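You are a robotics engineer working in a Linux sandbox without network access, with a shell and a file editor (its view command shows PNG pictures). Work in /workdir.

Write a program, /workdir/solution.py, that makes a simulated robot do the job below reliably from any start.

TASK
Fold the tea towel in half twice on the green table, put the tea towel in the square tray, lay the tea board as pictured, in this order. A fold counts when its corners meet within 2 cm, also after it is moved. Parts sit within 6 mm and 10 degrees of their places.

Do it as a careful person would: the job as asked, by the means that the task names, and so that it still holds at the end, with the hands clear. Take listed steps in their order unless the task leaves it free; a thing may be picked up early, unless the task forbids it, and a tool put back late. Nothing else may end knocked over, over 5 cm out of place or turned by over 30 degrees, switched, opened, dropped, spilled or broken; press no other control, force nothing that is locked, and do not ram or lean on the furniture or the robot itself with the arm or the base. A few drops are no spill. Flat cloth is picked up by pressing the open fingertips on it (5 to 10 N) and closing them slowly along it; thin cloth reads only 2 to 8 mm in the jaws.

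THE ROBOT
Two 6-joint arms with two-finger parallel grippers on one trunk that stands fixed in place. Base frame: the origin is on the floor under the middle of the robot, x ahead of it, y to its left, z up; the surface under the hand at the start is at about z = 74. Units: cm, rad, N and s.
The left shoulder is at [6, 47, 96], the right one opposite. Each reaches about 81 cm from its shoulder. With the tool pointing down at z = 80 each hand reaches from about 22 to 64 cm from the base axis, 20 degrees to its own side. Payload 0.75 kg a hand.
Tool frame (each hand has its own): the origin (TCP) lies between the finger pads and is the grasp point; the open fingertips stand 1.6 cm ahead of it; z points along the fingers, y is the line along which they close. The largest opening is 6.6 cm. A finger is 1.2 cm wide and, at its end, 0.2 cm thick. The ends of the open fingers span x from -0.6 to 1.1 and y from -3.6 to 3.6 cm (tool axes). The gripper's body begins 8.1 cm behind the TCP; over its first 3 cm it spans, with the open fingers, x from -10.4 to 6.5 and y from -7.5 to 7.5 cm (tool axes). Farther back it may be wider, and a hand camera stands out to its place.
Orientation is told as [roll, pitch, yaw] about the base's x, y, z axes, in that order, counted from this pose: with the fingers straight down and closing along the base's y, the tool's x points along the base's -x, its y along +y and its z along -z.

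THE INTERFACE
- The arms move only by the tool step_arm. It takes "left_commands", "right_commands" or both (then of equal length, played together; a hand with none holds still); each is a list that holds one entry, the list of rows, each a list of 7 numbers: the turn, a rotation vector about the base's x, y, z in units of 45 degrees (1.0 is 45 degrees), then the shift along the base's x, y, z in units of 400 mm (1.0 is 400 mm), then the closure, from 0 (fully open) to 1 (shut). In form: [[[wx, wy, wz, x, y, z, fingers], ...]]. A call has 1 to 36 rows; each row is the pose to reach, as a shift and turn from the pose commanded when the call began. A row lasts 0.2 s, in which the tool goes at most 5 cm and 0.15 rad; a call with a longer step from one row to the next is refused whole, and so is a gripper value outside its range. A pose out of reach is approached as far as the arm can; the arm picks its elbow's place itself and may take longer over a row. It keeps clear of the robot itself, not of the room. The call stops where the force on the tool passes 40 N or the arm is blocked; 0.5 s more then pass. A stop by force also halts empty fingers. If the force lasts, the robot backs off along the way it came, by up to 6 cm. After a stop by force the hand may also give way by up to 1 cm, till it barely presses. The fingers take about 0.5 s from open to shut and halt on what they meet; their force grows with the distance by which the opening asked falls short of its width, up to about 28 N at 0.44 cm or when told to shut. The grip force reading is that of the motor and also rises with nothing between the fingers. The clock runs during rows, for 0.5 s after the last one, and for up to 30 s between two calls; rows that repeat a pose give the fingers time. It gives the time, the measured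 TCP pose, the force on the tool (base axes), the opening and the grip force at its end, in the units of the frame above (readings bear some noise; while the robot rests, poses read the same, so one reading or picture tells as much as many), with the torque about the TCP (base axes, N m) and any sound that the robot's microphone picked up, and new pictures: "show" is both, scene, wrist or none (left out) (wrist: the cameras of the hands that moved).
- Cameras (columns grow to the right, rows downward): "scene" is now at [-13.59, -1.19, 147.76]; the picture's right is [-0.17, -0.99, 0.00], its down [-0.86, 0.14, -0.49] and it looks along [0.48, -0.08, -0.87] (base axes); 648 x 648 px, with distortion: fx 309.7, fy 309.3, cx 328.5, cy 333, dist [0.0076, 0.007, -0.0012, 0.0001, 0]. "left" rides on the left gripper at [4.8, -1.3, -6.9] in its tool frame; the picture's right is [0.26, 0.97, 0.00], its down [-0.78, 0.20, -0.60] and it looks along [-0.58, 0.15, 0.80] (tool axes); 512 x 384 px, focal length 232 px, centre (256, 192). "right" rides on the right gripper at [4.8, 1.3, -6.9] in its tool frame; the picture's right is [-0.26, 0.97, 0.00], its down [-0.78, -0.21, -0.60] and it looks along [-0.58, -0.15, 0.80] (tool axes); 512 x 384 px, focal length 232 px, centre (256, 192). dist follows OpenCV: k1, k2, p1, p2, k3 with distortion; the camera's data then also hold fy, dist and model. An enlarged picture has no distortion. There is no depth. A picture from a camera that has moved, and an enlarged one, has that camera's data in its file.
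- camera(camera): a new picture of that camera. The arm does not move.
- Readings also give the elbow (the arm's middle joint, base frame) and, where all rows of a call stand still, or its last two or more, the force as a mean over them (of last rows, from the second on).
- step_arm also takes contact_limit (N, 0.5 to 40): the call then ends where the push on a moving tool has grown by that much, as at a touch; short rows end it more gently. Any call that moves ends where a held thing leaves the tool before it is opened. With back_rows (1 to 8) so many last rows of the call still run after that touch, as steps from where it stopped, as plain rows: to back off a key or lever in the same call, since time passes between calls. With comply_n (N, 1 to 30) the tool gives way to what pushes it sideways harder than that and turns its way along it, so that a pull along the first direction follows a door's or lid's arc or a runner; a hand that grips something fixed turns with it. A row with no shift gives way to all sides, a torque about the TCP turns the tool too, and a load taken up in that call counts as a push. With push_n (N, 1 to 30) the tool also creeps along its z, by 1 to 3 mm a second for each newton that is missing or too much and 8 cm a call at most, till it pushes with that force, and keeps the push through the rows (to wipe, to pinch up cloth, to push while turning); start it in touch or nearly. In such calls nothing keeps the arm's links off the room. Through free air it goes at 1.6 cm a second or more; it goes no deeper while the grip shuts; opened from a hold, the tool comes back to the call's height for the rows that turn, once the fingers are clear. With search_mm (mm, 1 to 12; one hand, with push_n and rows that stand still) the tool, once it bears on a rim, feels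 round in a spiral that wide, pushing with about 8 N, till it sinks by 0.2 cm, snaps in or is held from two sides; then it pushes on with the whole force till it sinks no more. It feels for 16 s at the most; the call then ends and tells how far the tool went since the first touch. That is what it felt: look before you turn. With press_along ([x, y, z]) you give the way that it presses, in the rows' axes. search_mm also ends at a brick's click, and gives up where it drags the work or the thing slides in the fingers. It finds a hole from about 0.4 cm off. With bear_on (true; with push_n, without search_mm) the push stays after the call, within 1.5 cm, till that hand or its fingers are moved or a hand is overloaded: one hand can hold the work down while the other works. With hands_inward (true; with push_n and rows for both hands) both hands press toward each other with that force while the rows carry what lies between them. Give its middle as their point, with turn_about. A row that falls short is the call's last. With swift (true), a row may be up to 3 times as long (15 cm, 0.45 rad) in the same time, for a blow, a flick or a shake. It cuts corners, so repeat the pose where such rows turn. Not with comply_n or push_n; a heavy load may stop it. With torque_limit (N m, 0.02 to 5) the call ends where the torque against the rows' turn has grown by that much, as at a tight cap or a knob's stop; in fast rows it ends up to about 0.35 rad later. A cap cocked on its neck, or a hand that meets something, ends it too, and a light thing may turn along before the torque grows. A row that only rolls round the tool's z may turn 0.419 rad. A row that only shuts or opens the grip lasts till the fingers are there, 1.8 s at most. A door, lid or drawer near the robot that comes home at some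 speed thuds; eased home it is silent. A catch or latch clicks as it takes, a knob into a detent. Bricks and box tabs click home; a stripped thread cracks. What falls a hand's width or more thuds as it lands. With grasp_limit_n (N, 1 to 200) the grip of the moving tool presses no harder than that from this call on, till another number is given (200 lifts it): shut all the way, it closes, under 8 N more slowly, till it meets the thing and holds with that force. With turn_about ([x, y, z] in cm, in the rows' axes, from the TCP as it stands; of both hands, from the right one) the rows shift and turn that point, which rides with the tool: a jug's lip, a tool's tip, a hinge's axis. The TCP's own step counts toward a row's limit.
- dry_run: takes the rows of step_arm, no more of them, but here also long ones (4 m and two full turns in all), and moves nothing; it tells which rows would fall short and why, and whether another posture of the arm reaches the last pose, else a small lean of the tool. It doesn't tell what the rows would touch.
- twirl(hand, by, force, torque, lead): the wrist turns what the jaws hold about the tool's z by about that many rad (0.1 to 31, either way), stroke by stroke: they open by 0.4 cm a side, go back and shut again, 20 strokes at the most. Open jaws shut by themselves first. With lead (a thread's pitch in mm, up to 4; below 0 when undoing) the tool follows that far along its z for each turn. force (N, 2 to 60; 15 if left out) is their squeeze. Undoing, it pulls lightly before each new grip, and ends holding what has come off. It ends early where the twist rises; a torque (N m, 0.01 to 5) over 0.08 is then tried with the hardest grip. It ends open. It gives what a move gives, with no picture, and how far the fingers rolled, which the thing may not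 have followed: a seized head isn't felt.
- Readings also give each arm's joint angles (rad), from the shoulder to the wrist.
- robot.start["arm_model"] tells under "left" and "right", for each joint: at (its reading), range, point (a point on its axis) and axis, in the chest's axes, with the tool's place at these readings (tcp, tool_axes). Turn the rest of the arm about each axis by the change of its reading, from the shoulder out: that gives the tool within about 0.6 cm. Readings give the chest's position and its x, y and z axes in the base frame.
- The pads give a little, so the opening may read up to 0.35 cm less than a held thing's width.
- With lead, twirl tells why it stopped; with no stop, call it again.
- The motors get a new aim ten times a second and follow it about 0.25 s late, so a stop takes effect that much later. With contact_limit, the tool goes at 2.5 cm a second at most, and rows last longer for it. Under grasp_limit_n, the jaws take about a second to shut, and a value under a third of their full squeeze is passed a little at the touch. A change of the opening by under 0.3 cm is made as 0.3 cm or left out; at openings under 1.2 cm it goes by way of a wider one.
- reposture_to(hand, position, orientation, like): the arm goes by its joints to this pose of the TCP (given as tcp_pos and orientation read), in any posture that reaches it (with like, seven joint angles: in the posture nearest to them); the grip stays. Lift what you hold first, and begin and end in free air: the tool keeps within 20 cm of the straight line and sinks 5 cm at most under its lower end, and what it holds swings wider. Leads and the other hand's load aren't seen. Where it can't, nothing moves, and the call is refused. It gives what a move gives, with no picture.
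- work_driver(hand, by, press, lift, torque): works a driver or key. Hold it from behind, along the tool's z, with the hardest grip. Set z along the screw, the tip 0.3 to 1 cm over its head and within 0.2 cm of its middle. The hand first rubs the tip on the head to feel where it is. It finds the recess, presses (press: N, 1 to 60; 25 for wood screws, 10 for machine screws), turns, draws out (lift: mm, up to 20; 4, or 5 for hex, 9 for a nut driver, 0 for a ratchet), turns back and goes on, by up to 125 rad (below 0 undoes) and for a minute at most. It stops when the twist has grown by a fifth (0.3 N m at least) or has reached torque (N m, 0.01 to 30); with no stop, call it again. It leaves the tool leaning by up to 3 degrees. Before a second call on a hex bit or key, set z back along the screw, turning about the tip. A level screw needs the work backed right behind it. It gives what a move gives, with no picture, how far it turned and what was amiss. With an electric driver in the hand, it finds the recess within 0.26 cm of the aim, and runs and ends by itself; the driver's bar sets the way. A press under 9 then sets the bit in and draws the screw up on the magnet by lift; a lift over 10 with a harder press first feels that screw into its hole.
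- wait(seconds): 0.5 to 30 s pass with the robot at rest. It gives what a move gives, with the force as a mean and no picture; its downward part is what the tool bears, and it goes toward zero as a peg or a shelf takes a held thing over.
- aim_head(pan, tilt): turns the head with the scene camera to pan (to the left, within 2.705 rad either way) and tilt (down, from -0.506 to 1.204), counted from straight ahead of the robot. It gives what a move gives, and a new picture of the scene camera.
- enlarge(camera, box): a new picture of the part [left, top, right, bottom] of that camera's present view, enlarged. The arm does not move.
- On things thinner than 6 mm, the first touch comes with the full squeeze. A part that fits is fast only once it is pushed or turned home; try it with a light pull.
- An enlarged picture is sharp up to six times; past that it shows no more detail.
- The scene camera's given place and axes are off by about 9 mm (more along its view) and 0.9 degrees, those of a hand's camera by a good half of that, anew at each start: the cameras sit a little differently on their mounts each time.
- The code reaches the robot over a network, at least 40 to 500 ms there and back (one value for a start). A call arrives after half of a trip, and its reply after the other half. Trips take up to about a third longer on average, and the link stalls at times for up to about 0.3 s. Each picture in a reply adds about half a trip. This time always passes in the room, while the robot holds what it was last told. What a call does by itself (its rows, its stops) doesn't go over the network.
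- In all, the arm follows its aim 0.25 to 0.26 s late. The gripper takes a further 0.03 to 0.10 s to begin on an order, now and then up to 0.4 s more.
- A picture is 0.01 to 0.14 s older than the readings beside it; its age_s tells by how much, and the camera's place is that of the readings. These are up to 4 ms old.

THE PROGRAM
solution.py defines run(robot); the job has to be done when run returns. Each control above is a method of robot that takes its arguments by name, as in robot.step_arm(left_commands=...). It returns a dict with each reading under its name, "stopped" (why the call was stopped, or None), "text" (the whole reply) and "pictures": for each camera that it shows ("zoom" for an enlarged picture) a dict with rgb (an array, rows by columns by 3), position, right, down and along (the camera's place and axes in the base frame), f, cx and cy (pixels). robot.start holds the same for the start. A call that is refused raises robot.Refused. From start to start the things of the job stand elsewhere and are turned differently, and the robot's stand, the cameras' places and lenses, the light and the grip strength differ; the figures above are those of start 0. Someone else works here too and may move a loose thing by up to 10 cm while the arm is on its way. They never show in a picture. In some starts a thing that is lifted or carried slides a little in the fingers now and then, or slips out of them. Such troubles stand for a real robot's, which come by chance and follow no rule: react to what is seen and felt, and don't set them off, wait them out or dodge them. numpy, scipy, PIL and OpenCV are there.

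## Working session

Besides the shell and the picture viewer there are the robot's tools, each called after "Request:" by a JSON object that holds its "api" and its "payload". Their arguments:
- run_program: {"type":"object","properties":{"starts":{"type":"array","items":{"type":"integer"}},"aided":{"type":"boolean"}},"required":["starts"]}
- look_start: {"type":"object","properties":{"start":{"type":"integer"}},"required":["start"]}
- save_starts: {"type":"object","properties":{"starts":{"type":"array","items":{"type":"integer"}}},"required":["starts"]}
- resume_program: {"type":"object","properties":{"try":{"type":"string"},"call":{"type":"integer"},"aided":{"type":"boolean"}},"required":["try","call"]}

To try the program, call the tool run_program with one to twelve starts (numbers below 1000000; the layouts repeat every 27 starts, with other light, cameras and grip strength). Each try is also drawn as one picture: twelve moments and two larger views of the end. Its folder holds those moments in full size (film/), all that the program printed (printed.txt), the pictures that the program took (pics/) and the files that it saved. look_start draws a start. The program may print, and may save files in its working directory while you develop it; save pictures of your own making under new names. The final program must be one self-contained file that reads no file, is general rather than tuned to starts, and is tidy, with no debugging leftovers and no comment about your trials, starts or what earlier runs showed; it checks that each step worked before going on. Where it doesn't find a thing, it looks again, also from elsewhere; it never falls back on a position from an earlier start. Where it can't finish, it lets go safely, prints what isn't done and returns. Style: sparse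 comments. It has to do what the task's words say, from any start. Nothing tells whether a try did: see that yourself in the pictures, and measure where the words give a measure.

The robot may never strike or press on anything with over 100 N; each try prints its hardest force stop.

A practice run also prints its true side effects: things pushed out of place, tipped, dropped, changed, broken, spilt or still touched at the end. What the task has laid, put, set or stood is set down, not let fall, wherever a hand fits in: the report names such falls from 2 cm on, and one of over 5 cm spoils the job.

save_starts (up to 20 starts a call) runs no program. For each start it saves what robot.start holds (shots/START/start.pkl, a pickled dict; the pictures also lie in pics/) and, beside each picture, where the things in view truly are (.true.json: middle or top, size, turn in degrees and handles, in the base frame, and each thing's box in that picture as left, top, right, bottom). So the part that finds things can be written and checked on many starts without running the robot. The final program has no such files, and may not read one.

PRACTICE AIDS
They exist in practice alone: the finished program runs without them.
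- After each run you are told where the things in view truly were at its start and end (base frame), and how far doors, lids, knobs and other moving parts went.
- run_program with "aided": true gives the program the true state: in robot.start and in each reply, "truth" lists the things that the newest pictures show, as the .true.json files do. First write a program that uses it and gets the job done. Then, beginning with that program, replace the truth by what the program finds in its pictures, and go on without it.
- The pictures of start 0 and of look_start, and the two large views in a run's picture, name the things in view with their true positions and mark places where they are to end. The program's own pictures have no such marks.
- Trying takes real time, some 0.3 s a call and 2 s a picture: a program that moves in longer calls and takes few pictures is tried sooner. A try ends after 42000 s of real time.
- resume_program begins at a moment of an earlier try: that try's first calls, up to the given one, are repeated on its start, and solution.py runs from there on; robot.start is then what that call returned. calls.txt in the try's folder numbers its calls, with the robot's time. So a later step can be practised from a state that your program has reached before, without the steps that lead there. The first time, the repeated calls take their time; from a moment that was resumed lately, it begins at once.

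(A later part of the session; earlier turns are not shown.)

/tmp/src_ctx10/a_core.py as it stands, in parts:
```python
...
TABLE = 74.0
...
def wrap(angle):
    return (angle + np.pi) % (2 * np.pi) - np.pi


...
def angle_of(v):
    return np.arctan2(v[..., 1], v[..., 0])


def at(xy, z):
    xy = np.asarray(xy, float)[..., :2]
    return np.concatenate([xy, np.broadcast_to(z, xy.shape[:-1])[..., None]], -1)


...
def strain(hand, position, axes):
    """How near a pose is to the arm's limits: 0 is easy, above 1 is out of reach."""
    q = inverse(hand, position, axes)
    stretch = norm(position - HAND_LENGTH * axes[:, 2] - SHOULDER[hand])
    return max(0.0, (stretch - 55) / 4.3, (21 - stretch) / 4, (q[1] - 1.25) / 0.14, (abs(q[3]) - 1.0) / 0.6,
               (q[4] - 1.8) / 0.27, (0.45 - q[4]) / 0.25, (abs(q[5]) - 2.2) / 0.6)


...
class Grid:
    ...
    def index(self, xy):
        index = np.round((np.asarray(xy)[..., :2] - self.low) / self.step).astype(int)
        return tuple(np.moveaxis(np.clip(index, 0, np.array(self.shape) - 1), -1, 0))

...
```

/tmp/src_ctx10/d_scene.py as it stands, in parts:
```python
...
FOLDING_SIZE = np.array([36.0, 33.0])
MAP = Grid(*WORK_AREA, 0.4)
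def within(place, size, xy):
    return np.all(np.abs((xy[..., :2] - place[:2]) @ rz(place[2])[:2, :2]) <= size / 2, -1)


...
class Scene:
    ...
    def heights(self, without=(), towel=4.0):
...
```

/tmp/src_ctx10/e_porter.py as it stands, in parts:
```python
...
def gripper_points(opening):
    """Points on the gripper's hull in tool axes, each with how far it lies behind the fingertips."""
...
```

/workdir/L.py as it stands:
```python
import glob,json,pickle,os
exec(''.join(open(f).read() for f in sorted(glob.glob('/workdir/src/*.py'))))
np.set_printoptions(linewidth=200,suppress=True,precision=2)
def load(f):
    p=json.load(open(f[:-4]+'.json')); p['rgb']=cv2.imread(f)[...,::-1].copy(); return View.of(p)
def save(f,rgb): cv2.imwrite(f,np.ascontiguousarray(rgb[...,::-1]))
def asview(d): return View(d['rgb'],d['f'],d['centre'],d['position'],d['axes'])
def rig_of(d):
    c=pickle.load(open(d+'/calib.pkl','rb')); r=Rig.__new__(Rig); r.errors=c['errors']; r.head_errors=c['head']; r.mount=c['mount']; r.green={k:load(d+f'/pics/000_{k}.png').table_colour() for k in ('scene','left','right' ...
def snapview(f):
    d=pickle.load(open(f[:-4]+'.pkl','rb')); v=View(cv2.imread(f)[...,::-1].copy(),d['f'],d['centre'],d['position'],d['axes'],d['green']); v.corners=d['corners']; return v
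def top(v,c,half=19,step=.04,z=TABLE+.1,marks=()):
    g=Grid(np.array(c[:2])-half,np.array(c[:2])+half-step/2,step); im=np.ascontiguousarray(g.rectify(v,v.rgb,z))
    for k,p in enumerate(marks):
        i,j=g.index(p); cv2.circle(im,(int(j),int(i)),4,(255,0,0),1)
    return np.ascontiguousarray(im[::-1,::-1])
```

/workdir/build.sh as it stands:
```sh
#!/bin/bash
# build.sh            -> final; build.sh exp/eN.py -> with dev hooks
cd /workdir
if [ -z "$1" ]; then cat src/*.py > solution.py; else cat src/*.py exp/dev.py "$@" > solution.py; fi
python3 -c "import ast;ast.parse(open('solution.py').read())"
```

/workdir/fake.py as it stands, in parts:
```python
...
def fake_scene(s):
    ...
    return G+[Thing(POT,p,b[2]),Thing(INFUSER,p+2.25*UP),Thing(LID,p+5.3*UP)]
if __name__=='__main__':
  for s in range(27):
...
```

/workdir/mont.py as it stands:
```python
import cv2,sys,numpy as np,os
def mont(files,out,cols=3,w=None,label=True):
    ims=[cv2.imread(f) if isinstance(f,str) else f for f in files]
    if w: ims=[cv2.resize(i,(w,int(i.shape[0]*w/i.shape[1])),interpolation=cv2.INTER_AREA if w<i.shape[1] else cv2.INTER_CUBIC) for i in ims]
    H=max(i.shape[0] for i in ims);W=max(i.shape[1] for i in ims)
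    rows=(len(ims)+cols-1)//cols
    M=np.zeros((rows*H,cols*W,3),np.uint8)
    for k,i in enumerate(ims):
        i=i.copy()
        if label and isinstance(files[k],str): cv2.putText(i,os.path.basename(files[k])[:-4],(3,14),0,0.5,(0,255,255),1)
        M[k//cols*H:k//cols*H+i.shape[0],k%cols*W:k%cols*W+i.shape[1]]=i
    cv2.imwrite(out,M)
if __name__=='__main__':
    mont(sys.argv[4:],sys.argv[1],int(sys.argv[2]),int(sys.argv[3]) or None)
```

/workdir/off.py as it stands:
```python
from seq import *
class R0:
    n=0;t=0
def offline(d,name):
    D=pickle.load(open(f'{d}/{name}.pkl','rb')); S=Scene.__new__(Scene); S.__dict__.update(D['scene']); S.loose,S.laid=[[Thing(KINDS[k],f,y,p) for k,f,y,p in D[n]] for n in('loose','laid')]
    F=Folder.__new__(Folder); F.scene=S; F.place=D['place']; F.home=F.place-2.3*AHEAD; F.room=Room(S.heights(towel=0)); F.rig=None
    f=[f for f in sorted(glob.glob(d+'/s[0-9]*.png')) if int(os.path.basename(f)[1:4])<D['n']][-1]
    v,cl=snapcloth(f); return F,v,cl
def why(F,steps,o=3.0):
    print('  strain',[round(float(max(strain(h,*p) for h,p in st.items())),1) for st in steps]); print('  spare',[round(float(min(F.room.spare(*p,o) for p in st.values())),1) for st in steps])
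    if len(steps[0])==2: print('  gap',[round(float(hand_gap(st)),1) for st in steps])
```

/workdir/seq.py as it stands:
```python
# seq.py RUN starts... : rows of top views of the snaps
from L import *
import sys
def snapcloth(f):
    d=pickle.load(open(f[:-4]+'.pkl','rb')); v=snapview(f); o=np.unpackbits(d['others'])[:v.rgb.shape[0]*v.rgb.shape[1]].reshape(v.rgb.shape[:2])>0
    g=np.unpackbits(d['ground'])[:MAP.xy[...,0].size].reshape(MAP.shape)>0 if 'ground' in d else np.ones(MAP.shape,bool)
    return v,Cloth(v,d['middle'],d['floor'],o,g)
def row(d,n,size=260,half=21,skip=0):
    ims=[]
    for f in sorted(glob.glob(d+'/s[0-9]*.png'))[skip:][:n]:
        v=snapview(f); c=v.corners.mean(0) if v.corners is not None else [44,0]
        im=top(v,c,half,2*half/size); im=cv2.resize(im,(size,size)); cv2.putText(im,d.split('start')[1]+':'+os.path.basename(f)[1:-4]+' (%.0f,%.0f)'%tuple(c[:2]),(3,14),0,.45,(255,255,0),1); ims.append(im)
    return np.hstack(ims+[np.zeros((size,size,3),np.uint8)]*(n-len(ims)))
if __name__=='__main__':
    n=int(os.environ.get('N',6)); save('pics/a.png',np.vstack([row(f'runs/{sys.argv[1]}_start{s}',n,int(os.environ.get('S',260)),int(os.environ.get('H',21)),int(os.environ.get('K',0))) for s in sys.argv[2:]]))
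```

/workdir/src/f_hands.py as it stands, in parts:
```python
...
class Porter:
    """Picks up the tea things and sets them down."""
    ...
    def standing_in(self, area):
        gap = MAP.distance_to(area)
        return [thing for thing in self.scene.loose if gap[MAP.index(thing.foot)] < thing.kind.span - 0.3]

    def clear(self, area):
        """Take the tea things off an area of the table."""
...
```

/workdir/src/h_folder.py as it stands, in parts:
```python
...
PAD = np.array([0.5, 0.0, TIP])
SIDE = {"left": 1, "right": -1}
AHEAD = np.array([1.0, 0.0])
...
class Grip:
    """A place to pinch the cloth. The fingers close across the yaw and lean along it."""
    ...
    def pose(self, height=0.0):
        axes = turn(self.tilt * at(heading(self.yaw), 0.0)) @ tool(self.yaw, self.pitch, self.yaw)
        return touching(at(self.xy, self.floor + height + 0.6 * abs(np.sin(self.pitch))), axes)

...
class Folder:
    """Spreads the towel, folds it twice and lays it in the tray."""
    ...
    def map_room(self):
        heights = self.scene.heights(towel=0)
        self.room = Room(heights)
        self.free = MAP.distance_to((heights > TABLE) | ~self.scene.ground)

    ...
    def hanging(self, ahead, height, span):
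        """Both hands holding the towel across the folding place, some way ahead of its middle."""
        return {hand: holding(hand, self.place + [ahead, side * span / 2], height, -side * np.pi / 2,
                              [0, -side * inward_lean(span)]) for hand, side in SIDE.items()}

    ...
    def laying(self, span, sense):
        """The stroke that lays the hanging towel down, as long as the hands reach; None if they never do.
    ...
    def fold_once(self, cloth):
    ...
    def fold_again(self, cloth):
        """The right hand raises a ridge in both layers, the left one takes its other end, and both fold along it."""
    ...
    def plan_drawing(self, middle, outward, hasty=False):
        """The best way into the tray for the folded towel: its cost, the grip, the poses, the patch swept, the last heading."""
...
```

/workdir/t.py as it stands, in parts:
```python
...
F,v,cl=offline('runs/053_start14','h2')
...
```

```bash
cd /workdir && ./build.sh && cat > ff.py <<'E'
from fake import *
import sys
np.set_printoptions(precision=1,suppress=True)
class FC:
    def __init__(s,c,l,w): s.corners=np.array([c+[-l/2,w/2],c+[-l/2,-w/2],c+[l/2,-w/2],c+[l/2,w/2]]); s.c=c; s.w=w
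    def middle_line(s,*a): return [s.c+[0,s.w/2],s.c-[0,s.w/2]],np.array([0,-1.])
tiles=[]
for s in map(int,sys.argv[1:]):
    t0=time.time(); S=fake_scene(s); P=Porter(None,S); S.survey=lambda:None
    def carry(t,p,pl): t.foot=p.foot; return True
    P.carry=carry; F=Folder(None,S,P); P.clear(within(at(F.place,0.),FOLDING_SIZE,MAP.xy)); F.map_room(); out=[]
    st={}
    def pinch(g,w): st.setdefault('g',{}).update(g); st['ok']=1; return True
    def follow(steps,**k): st['last']=steps[-1]; return True
    F.pinch=pinch; F.follow=follow; F.lift=follow; F.release=lambda *a:None; F.put_down=lambda:None
    F.tips=lambda h:at(st['g'][h].xy,TABLE)
    tip=lambda h:st['last'][h][0]+st['last'][h][1]@PAD
    for sense in (1,-1):
        L_=F.laying(19,sense); out.append('lay%d '%sense+('none' if L_ is None else '%.0f>%.0f'%tuple((x['left'][0]+x['left'][1]@PAD)[0]-F.place[0] for x in (L_[0],L_[-1]))))
    im=np.zeros(MAP.shape+(3,),np.uint8); im[S.ground]=(70,110,70)
    if not F.fold_once(FC(F.place+[0.5,0],28.5,28.5)): out.append('H1 FAIL')
    else:
        c=(tip('left')+tip('right'))[:2]/2+[0,5.6]; out.append(f'strip {c-F.place}')
        if not F.fold_again(FC(c,28.5,14.3)): out.append('H2 FAIL')
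        else:
            c=(tip('left')+tip('right'))[:2]/2-[5,0]; out.append(f'sq {c-F.place}'); cost,grip,steps,swept,on=F.plan_drawing(c,AHEAD)
            if cost==np.inf: out.append('TRAY FAIL')
            else:
                out.append(f'tray c{cost:.1f} p{np.degrees(grip.pitch):.0f} on{np.degrees(angle_of(on)):.0f}/{np.degrees(wrap(4*S.tray[2])/4)+90:.0f} in{len(P.standing_in(swept))} lean{max(np.degrees(np.arccos(-x["left"][1][2,2])) for x in steps):.0f}'); im[swept]=(160,160,160)
                for x in steps: im[MAP.index((x['left'][0]+x['left'][1]@PAD))]=(0,0,255)
    h=S.heights(towel=0); im[h>TABLE]=im[h>TABLE]//2+np.clip((h[h>TABLE]-TABLE)*20+30,0,127)[:,None].astype(np.uint8)*np.array([0,1,1],np.uint8)
    im=np.ascontiguousarray(im[::-1,::-1]); cv2.putText(im,f'{s}',(2,14),0,.5,(255,255,255)); cv2.imwrite(f'/tmp/ff{s:02d}.png',im)
    print(s,F.place,' | '.join(out),round(time.time()-t0),flush=True)
E
(python3 ff.py $(seq 0 13) > /tmp/o1 2>&1 & python3 ff.py $(seq 14 26) > /tmp/o2 2>&1; wait); cat /tmp/o1 /tmp/o2; python3 mont.py pics/a.png 5 315 /tmp/ff??.png
```

```text
0 [44.  -4.4] lay1 -17>11 | lay-1 17>-13 | strip [-2.3 -1. ] | sq [-7.  0.] | tray c1.8 p30 on89/89 in0 lean38 2
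1 [ 44.  -12.8] lay1 -17>6 | lay-1 17>-13 | strip [-2.3 -1. ] | sq [-5.5  6. ] | tray c2.2 p36 on80/91 in0 lean43 3
2 [43.6  0. ] lay1 -17>11 | lay-1 17>-13 | strip [-2.3 -1. ] | sq [-5.5  0. ] | tray c1.6 p22 on88/99 in0 lean32 3
3 [44.  0.] lay1 -17>11 | lay-1 17>-13 | strip [-2.3 -1. ] | sq [-7. -6.] | tray c4.6 p30 on36/108 in1 lean38 3
4 [44.   7.6] lay1 -17>11 | lay-1 17>-13 | strip [-2.3 -7. ] | sq [-5.5 -6. ] | tray c1.9 p12 on95/95 in0 lean26 4
5 [ 43.6 -15.6] lay1 -17>4 | lay-1 17>-13 | strip [-2.3  3. ] | sq [-7.  9.] | tray c1.8 p36 on73/84 in0 lean43 2
6 [44.  -4.8] lay1 -17>11 | lay-1 17>-13 | strip [-2.3 -1. ] | sq [-5.5  0. ] | tray c2.1 p30 on87/98 in0 lean38 2
7 [48.4 -0.4] lay1 -17>11 | lay-1 15>-13 | strip [-2.3 -3. ] | sq [-5.5  6. ] | tray c1.5 p22 on79/90 in0 lean32 3
8 [44.  -6.4] lay1 -17>11 | lay-1 17>-13 | strip [-2.3 -1. ] | sq [-7.  0.] | tray c2.3 p36 on82/93 in0 lean43 4
9 [44. -4.] lay1 -17>11 | lay-1 17>-13 | strip [-2.3 -1. ] | sq [-5.5  0. ] | tray c1.8 p30 on84/95 in0 lean38 3
10 [43.6 -4. ] lay1 -17>11 | lay-1 17>-13 | strip [-2.3 -1. ] | sq [-7.  0.] | tray c1.7 p30 on81/81 in0 lean38 3
11 [44.  -8.4] lay1 -17>11 | lay-1 17>-13 | strip [-2.3 -1. ] | sq [-7.  0.] | tray c2.4 p36 on88/88 in0 lean43 3
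12 [44.  -0.8] lay1 -17>11 | lay-1 17>-13 | strip [-2.3 -1. ] | sq [-5.5  6. ] | tray c1.3 p12 on78/89 in0 lean26 2
13 [43.6 -1.2] lay1 -17>11 | lay-1 17>-13 | strip [-2.3 -1. ] | sq [-5.5  0. ] | tray c1.7 p22 on91/102 in0 lean32 3
14 [43.6  0. ] lay1 -17>11 | lay-1 17>-13 | strip [-2.3 -1. ] | sq [-5.5  0. ] | tray c1.5 p22 on81/92 in0 lean32 2
15 [44.  0.] lay1 -17>11 | lay-1 17>-13 | strip [-2.3 -1. ] | sq [-7.  0.] | tray c1.4 p22 on71/82 in0 lean32 3
16 [44.  -9.6] lay1 -17>8 | lay-1 17>-13 | strip [-2.3 -1. ] | sq [-7.  3.] | tray c2.1 p36 on82/82 in0 lean43 3
17 [43.6 -6.4] lay1 -17>11 | lay-1 17>-13 | strip [-2.3 -1. ] | sq [-5.5  0. ] | tray c2.2 p36 on86/86 in0 lean43 3
18 [ 43.6 -14.4] lay1 -17>4 | lay-1 17>-13 | strip [-2.3  1. ] | sq [-3.5  9. ] | tray c2.6 p30 on67/78 in0 lean38 2
19 [44.  -7.6] lay1 -17>11 | lay-1 17>-13 | strip [-2.3 -1. ] | sq [-7.  3.] | tray c1.7 p30 on83/74 in0 lean38 3
20 [48.4 -7.6] lay1 -17>6 | lay-1 17>-13 | strip [-2.3 -1. ] | sq [-7.  3.] | tray c2.4 p36 on79/90 in0 lean43 3
21 [44.  -3.6] lay1 -17>11 | lay-1 17>-13 | strip [-2.3 -1. ] | sq [-5.5  0. ] | tray c4.1 p30 on93/84 in1 lean38 2
22 [ 44.  -11.2] lay1 -17>10 | lay-1 17>-13 | strip [-2.3 -1. ] | sq [-3.5  6. ] | tray c2.3 p36 on61/81 in0 lean43 2
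23 [ 43.6 -20.8] lay1 -17>4 | lay-1 12>-13 | H1 FAIL 2
24 [ 44.  -15.2] lay1 -17>4 | lay-1 17>-13 | strip [-2.3  3. ] | sq [-5.5  3. ] | TRAY FAIL 3
25 [44.  -6.4] lay1 -17>11 | lay-1 17>-13 | strip [-2.3 -1. ] | sq [-3.5  9. ] | tray c1.4 p22 on69/80 in0 lean32 3
26 [43.6  0. ] lay1 -17>11 | lay-1 17>-13 | strip [-2.3 -1. ] | sq [-5.5  0. ] | tray c1.5 p22 on77/88 in0 lean32 3
```

View /workdir/pics/a.png

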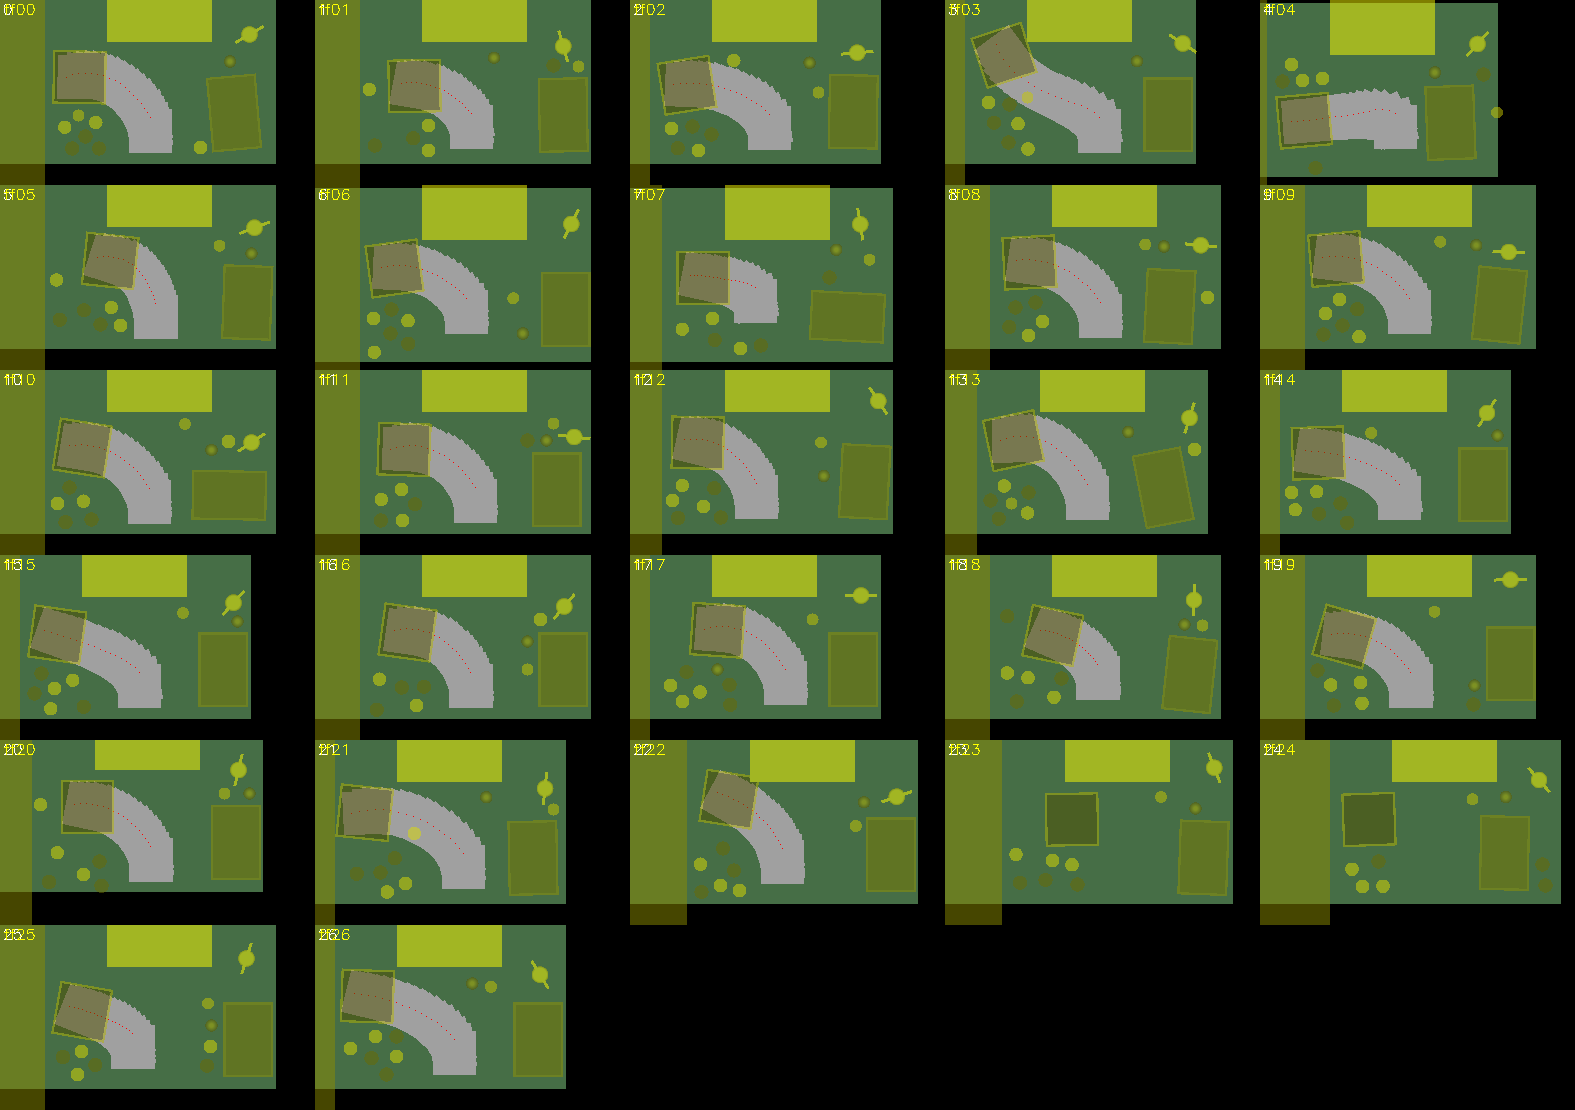

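```bash
cd /workdir && cat > t.py <<'E'
from fake import *
from off import why
np.set_printoptions(precision=1,suppress=True)
def mk(s):
    S=fake_scene(s); P=Porter(None,S); S.survey=lambda:None
    def carry(t,p,pl): t.foot=p.foot; return True
    P.carry=carry; F=Folder(None,S,P); P.clear(within(at(F.place,0.),FOLDING_SIZE,MAP.xy)); F.map_room(); return F
def worst(F,h,p,o):
    pts,back=gripper_points(o); P=p[0]+pts@p[1].T; R=F.room
    level=np.searchsorted(R.levels,P[:,2]+0.05-0.1*back)-1; g=R.gaps[(np.maximum(level,0),*MAP.index(P))]; v=np.where((level<0)&(back>2),-1,g-0.08*back); k=v.argmin()
    return f'{h} lean {np.degrees(np.arccos(-p[1][2,2])):.0f} strain {strain(h,*p):.1f} spare {v[k]:.1f} tool {pts[k]} at {P[k]}'
if __name__=='__main__':
  for s in (1,5,24,23):
    F=mk(s); print(s,F.place,F.scene.tray,'front',MAP.xy[F.scene.ground][:,0].min())
    for a in (6,8,10,11):
        print('  ',a,worst(F,'left',F.hanging(a,0.7,19)['left'],3.0))
    for h,sd in SIDE.items():
        for pitch in (0.5,0.63,0.73,0.84): print('  H1',worst(F,h,Grip(F.place+[0,sd*12.4],-np.pi/2,pitch*sd).pose(),4.0)) if h=='left' else None
E
python3 t.py
```

```text
1 [ 44.  -12.8] [55.4 16.   1.6] front 24.39999999999997
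   6 left lean 31 strain 0.5 spare 4.3 tool [ 6.5 -3.5 -6.4] at [45.6  5.8 78. ]
   8 left lean 35 strain 0.5 spare -0.8 tool [ 6.5 -3.5 -6.4] at [47.4  5.9 77.3]
   10 left lean 40 strain 0.5 spare -0.8 tool [ 6.5 -3.5 -6.4] at [49.1  5.9 76.4]
   11 left lean 43 strain 0.5 spare -0.8 tool [ 6.5 -3.5 -6.4] at [50.   6.  75.9]
  H1 left lean 29 strain 0.0 spare -0.8 tool [ 6.5 -3.5 -6.4] at [40.5  8.7 78.4]
  H1 left lean 36 strain 0.0 spare -0.9 tool [ 6.5 -3.3 -8.1] at [40.7 10.2 78.7]
  H1 left lean 42 strain 0.1 spare -0.9 tool [ 6.5 -3.3 -8.1] at [40.7 10.5 77.6]
  H1 left lean 48 strain 0.5 spare -0.9 tool [ 3.5 -5.2 -8.1] at [38.8  8.8 78.7]
5 [ 43.6 -15.6] [59.4 11.7 -0.1] front 24.39999999999997
   6 left lean 37 strain 0.5 spare -0.8 tool [ 6.5  0.  -6.4] at [48.4  3.4 77.7]
   8 left lean 41 strain 0.5 spare 0.1 tool [ 6.5  0.  -6.4] at [50.2  3.5 77.1]
   10 left lean 46 strain 0.6 spare -0.9 tool [ 6.5 -3.3 -8.1] at [48.2  4.3 76.5]
   11 left lean 49 strain 0.7 spare -1.0 tool [ 6.5 -3.5 -6.4] at [49.5  3.2 74.7]
  H1 left lean 29 strain 0.0 spare 2.0 tool [ 6.5 -3.5 -6.4] at [40.1  5.9 78.4]
  H1 left lean 36 strain 0.0 spare 0.1 tool [ 6.5  3.5 -6.4] at [47.1  6.4 77.3]
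  H1 left lean 42 strain 0.0 spare 0.3 tool [ 6.5 -3.3 -8.1] at [40.3  7.7 77.6]
  H1 left lean 48 strain 0.4 spare -0.9 tool [  6.5  -3.3 -10.7] at [40.3 10.  78.2]
24 [ 44.  -15.2] [58.  12.2  0. ] front 24.39999999999997
   6 left lean 37 strain 0.5 spare -0.4 tool [ 6.5  0.  -6.4] at [48.8  3.8 77.7]
   8 left lean 41 strain 0.5 spare -0.4 tool [ 6.5 -3.5 -6.4] at [47.2  3.6 76.2]
   10 left lean 46 strain 0.6 spare -0.8 tool [ 6.5 -3.5 -6.4] at [49.   3.6 75.2]
   11 left lean 49 strain 0.7 spare -1.0 tool [ 6.5 -3.5 -6.4] at [49.9  3.6 74.7]
  H1 left lean 29 strain 0.0 spare 1.2 tool [ 1.4  3.5 -1.9] at [47.5 -0.4 76.9]
  H1 left lean 36 strain 0.0 spare -0.8 tool [ 6.5  3.5 -6.4] at [47.5  6.8 77.3]
  H1 left lean 42 strain 0.0 spare -0.8 tool [ 6.5  3.5 -6.4] at [47.5  7.  76.4]
  H1 left lean 48 strain 0.4 spare -0.8 tool [ 6.5 -3.5 -6.4] at [40.5  7.2 75.3]
23 [ 43.6 -20.8] [58.  5.  0.] front 24.39999999999997
   6 left lean 52 strain 0.8 spare -1.0 tool [ 6.5 -3.5 -6.4] at [44.7 -1.9 74.2]
   8 left lean 59 strain 1.1 spare -1.0 tool [ 6.5 -3.5 -6.4] at [46.6 -2.2 72.9]
   10 left lean 75 strain 2.6 spare -1.0 tool [ 1.1 -1.5 -0.6] at [51.5 -9.7 74.1]
   11 left lean 75 strain 2.5 spare -1.0 tool [ 1.1 -1.5 -0.6] at [52.5 -9.7 74.1]
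  H1 left lean 29 strain 1.0 spare 0.1 tool [ 1.4  3.5 -1.9] at [47.1 -6.  76.9]
  H1 left lean 36 strain 0.5 spare -0.5 tool [ 6.5 -3.3 -8.1] at [40.3  2.2 78.7]
  H1 left lean 42 strain 0.3 spare -0.9 tool [ 6.5 -3.3 -8.1] at [40.3  2.5 77.6]
  H1 left lean 48 strain 0.1 spare -0.9 tool [ 6.5 -3.3 -8.1] at [40.3  2.8 76.5]
```

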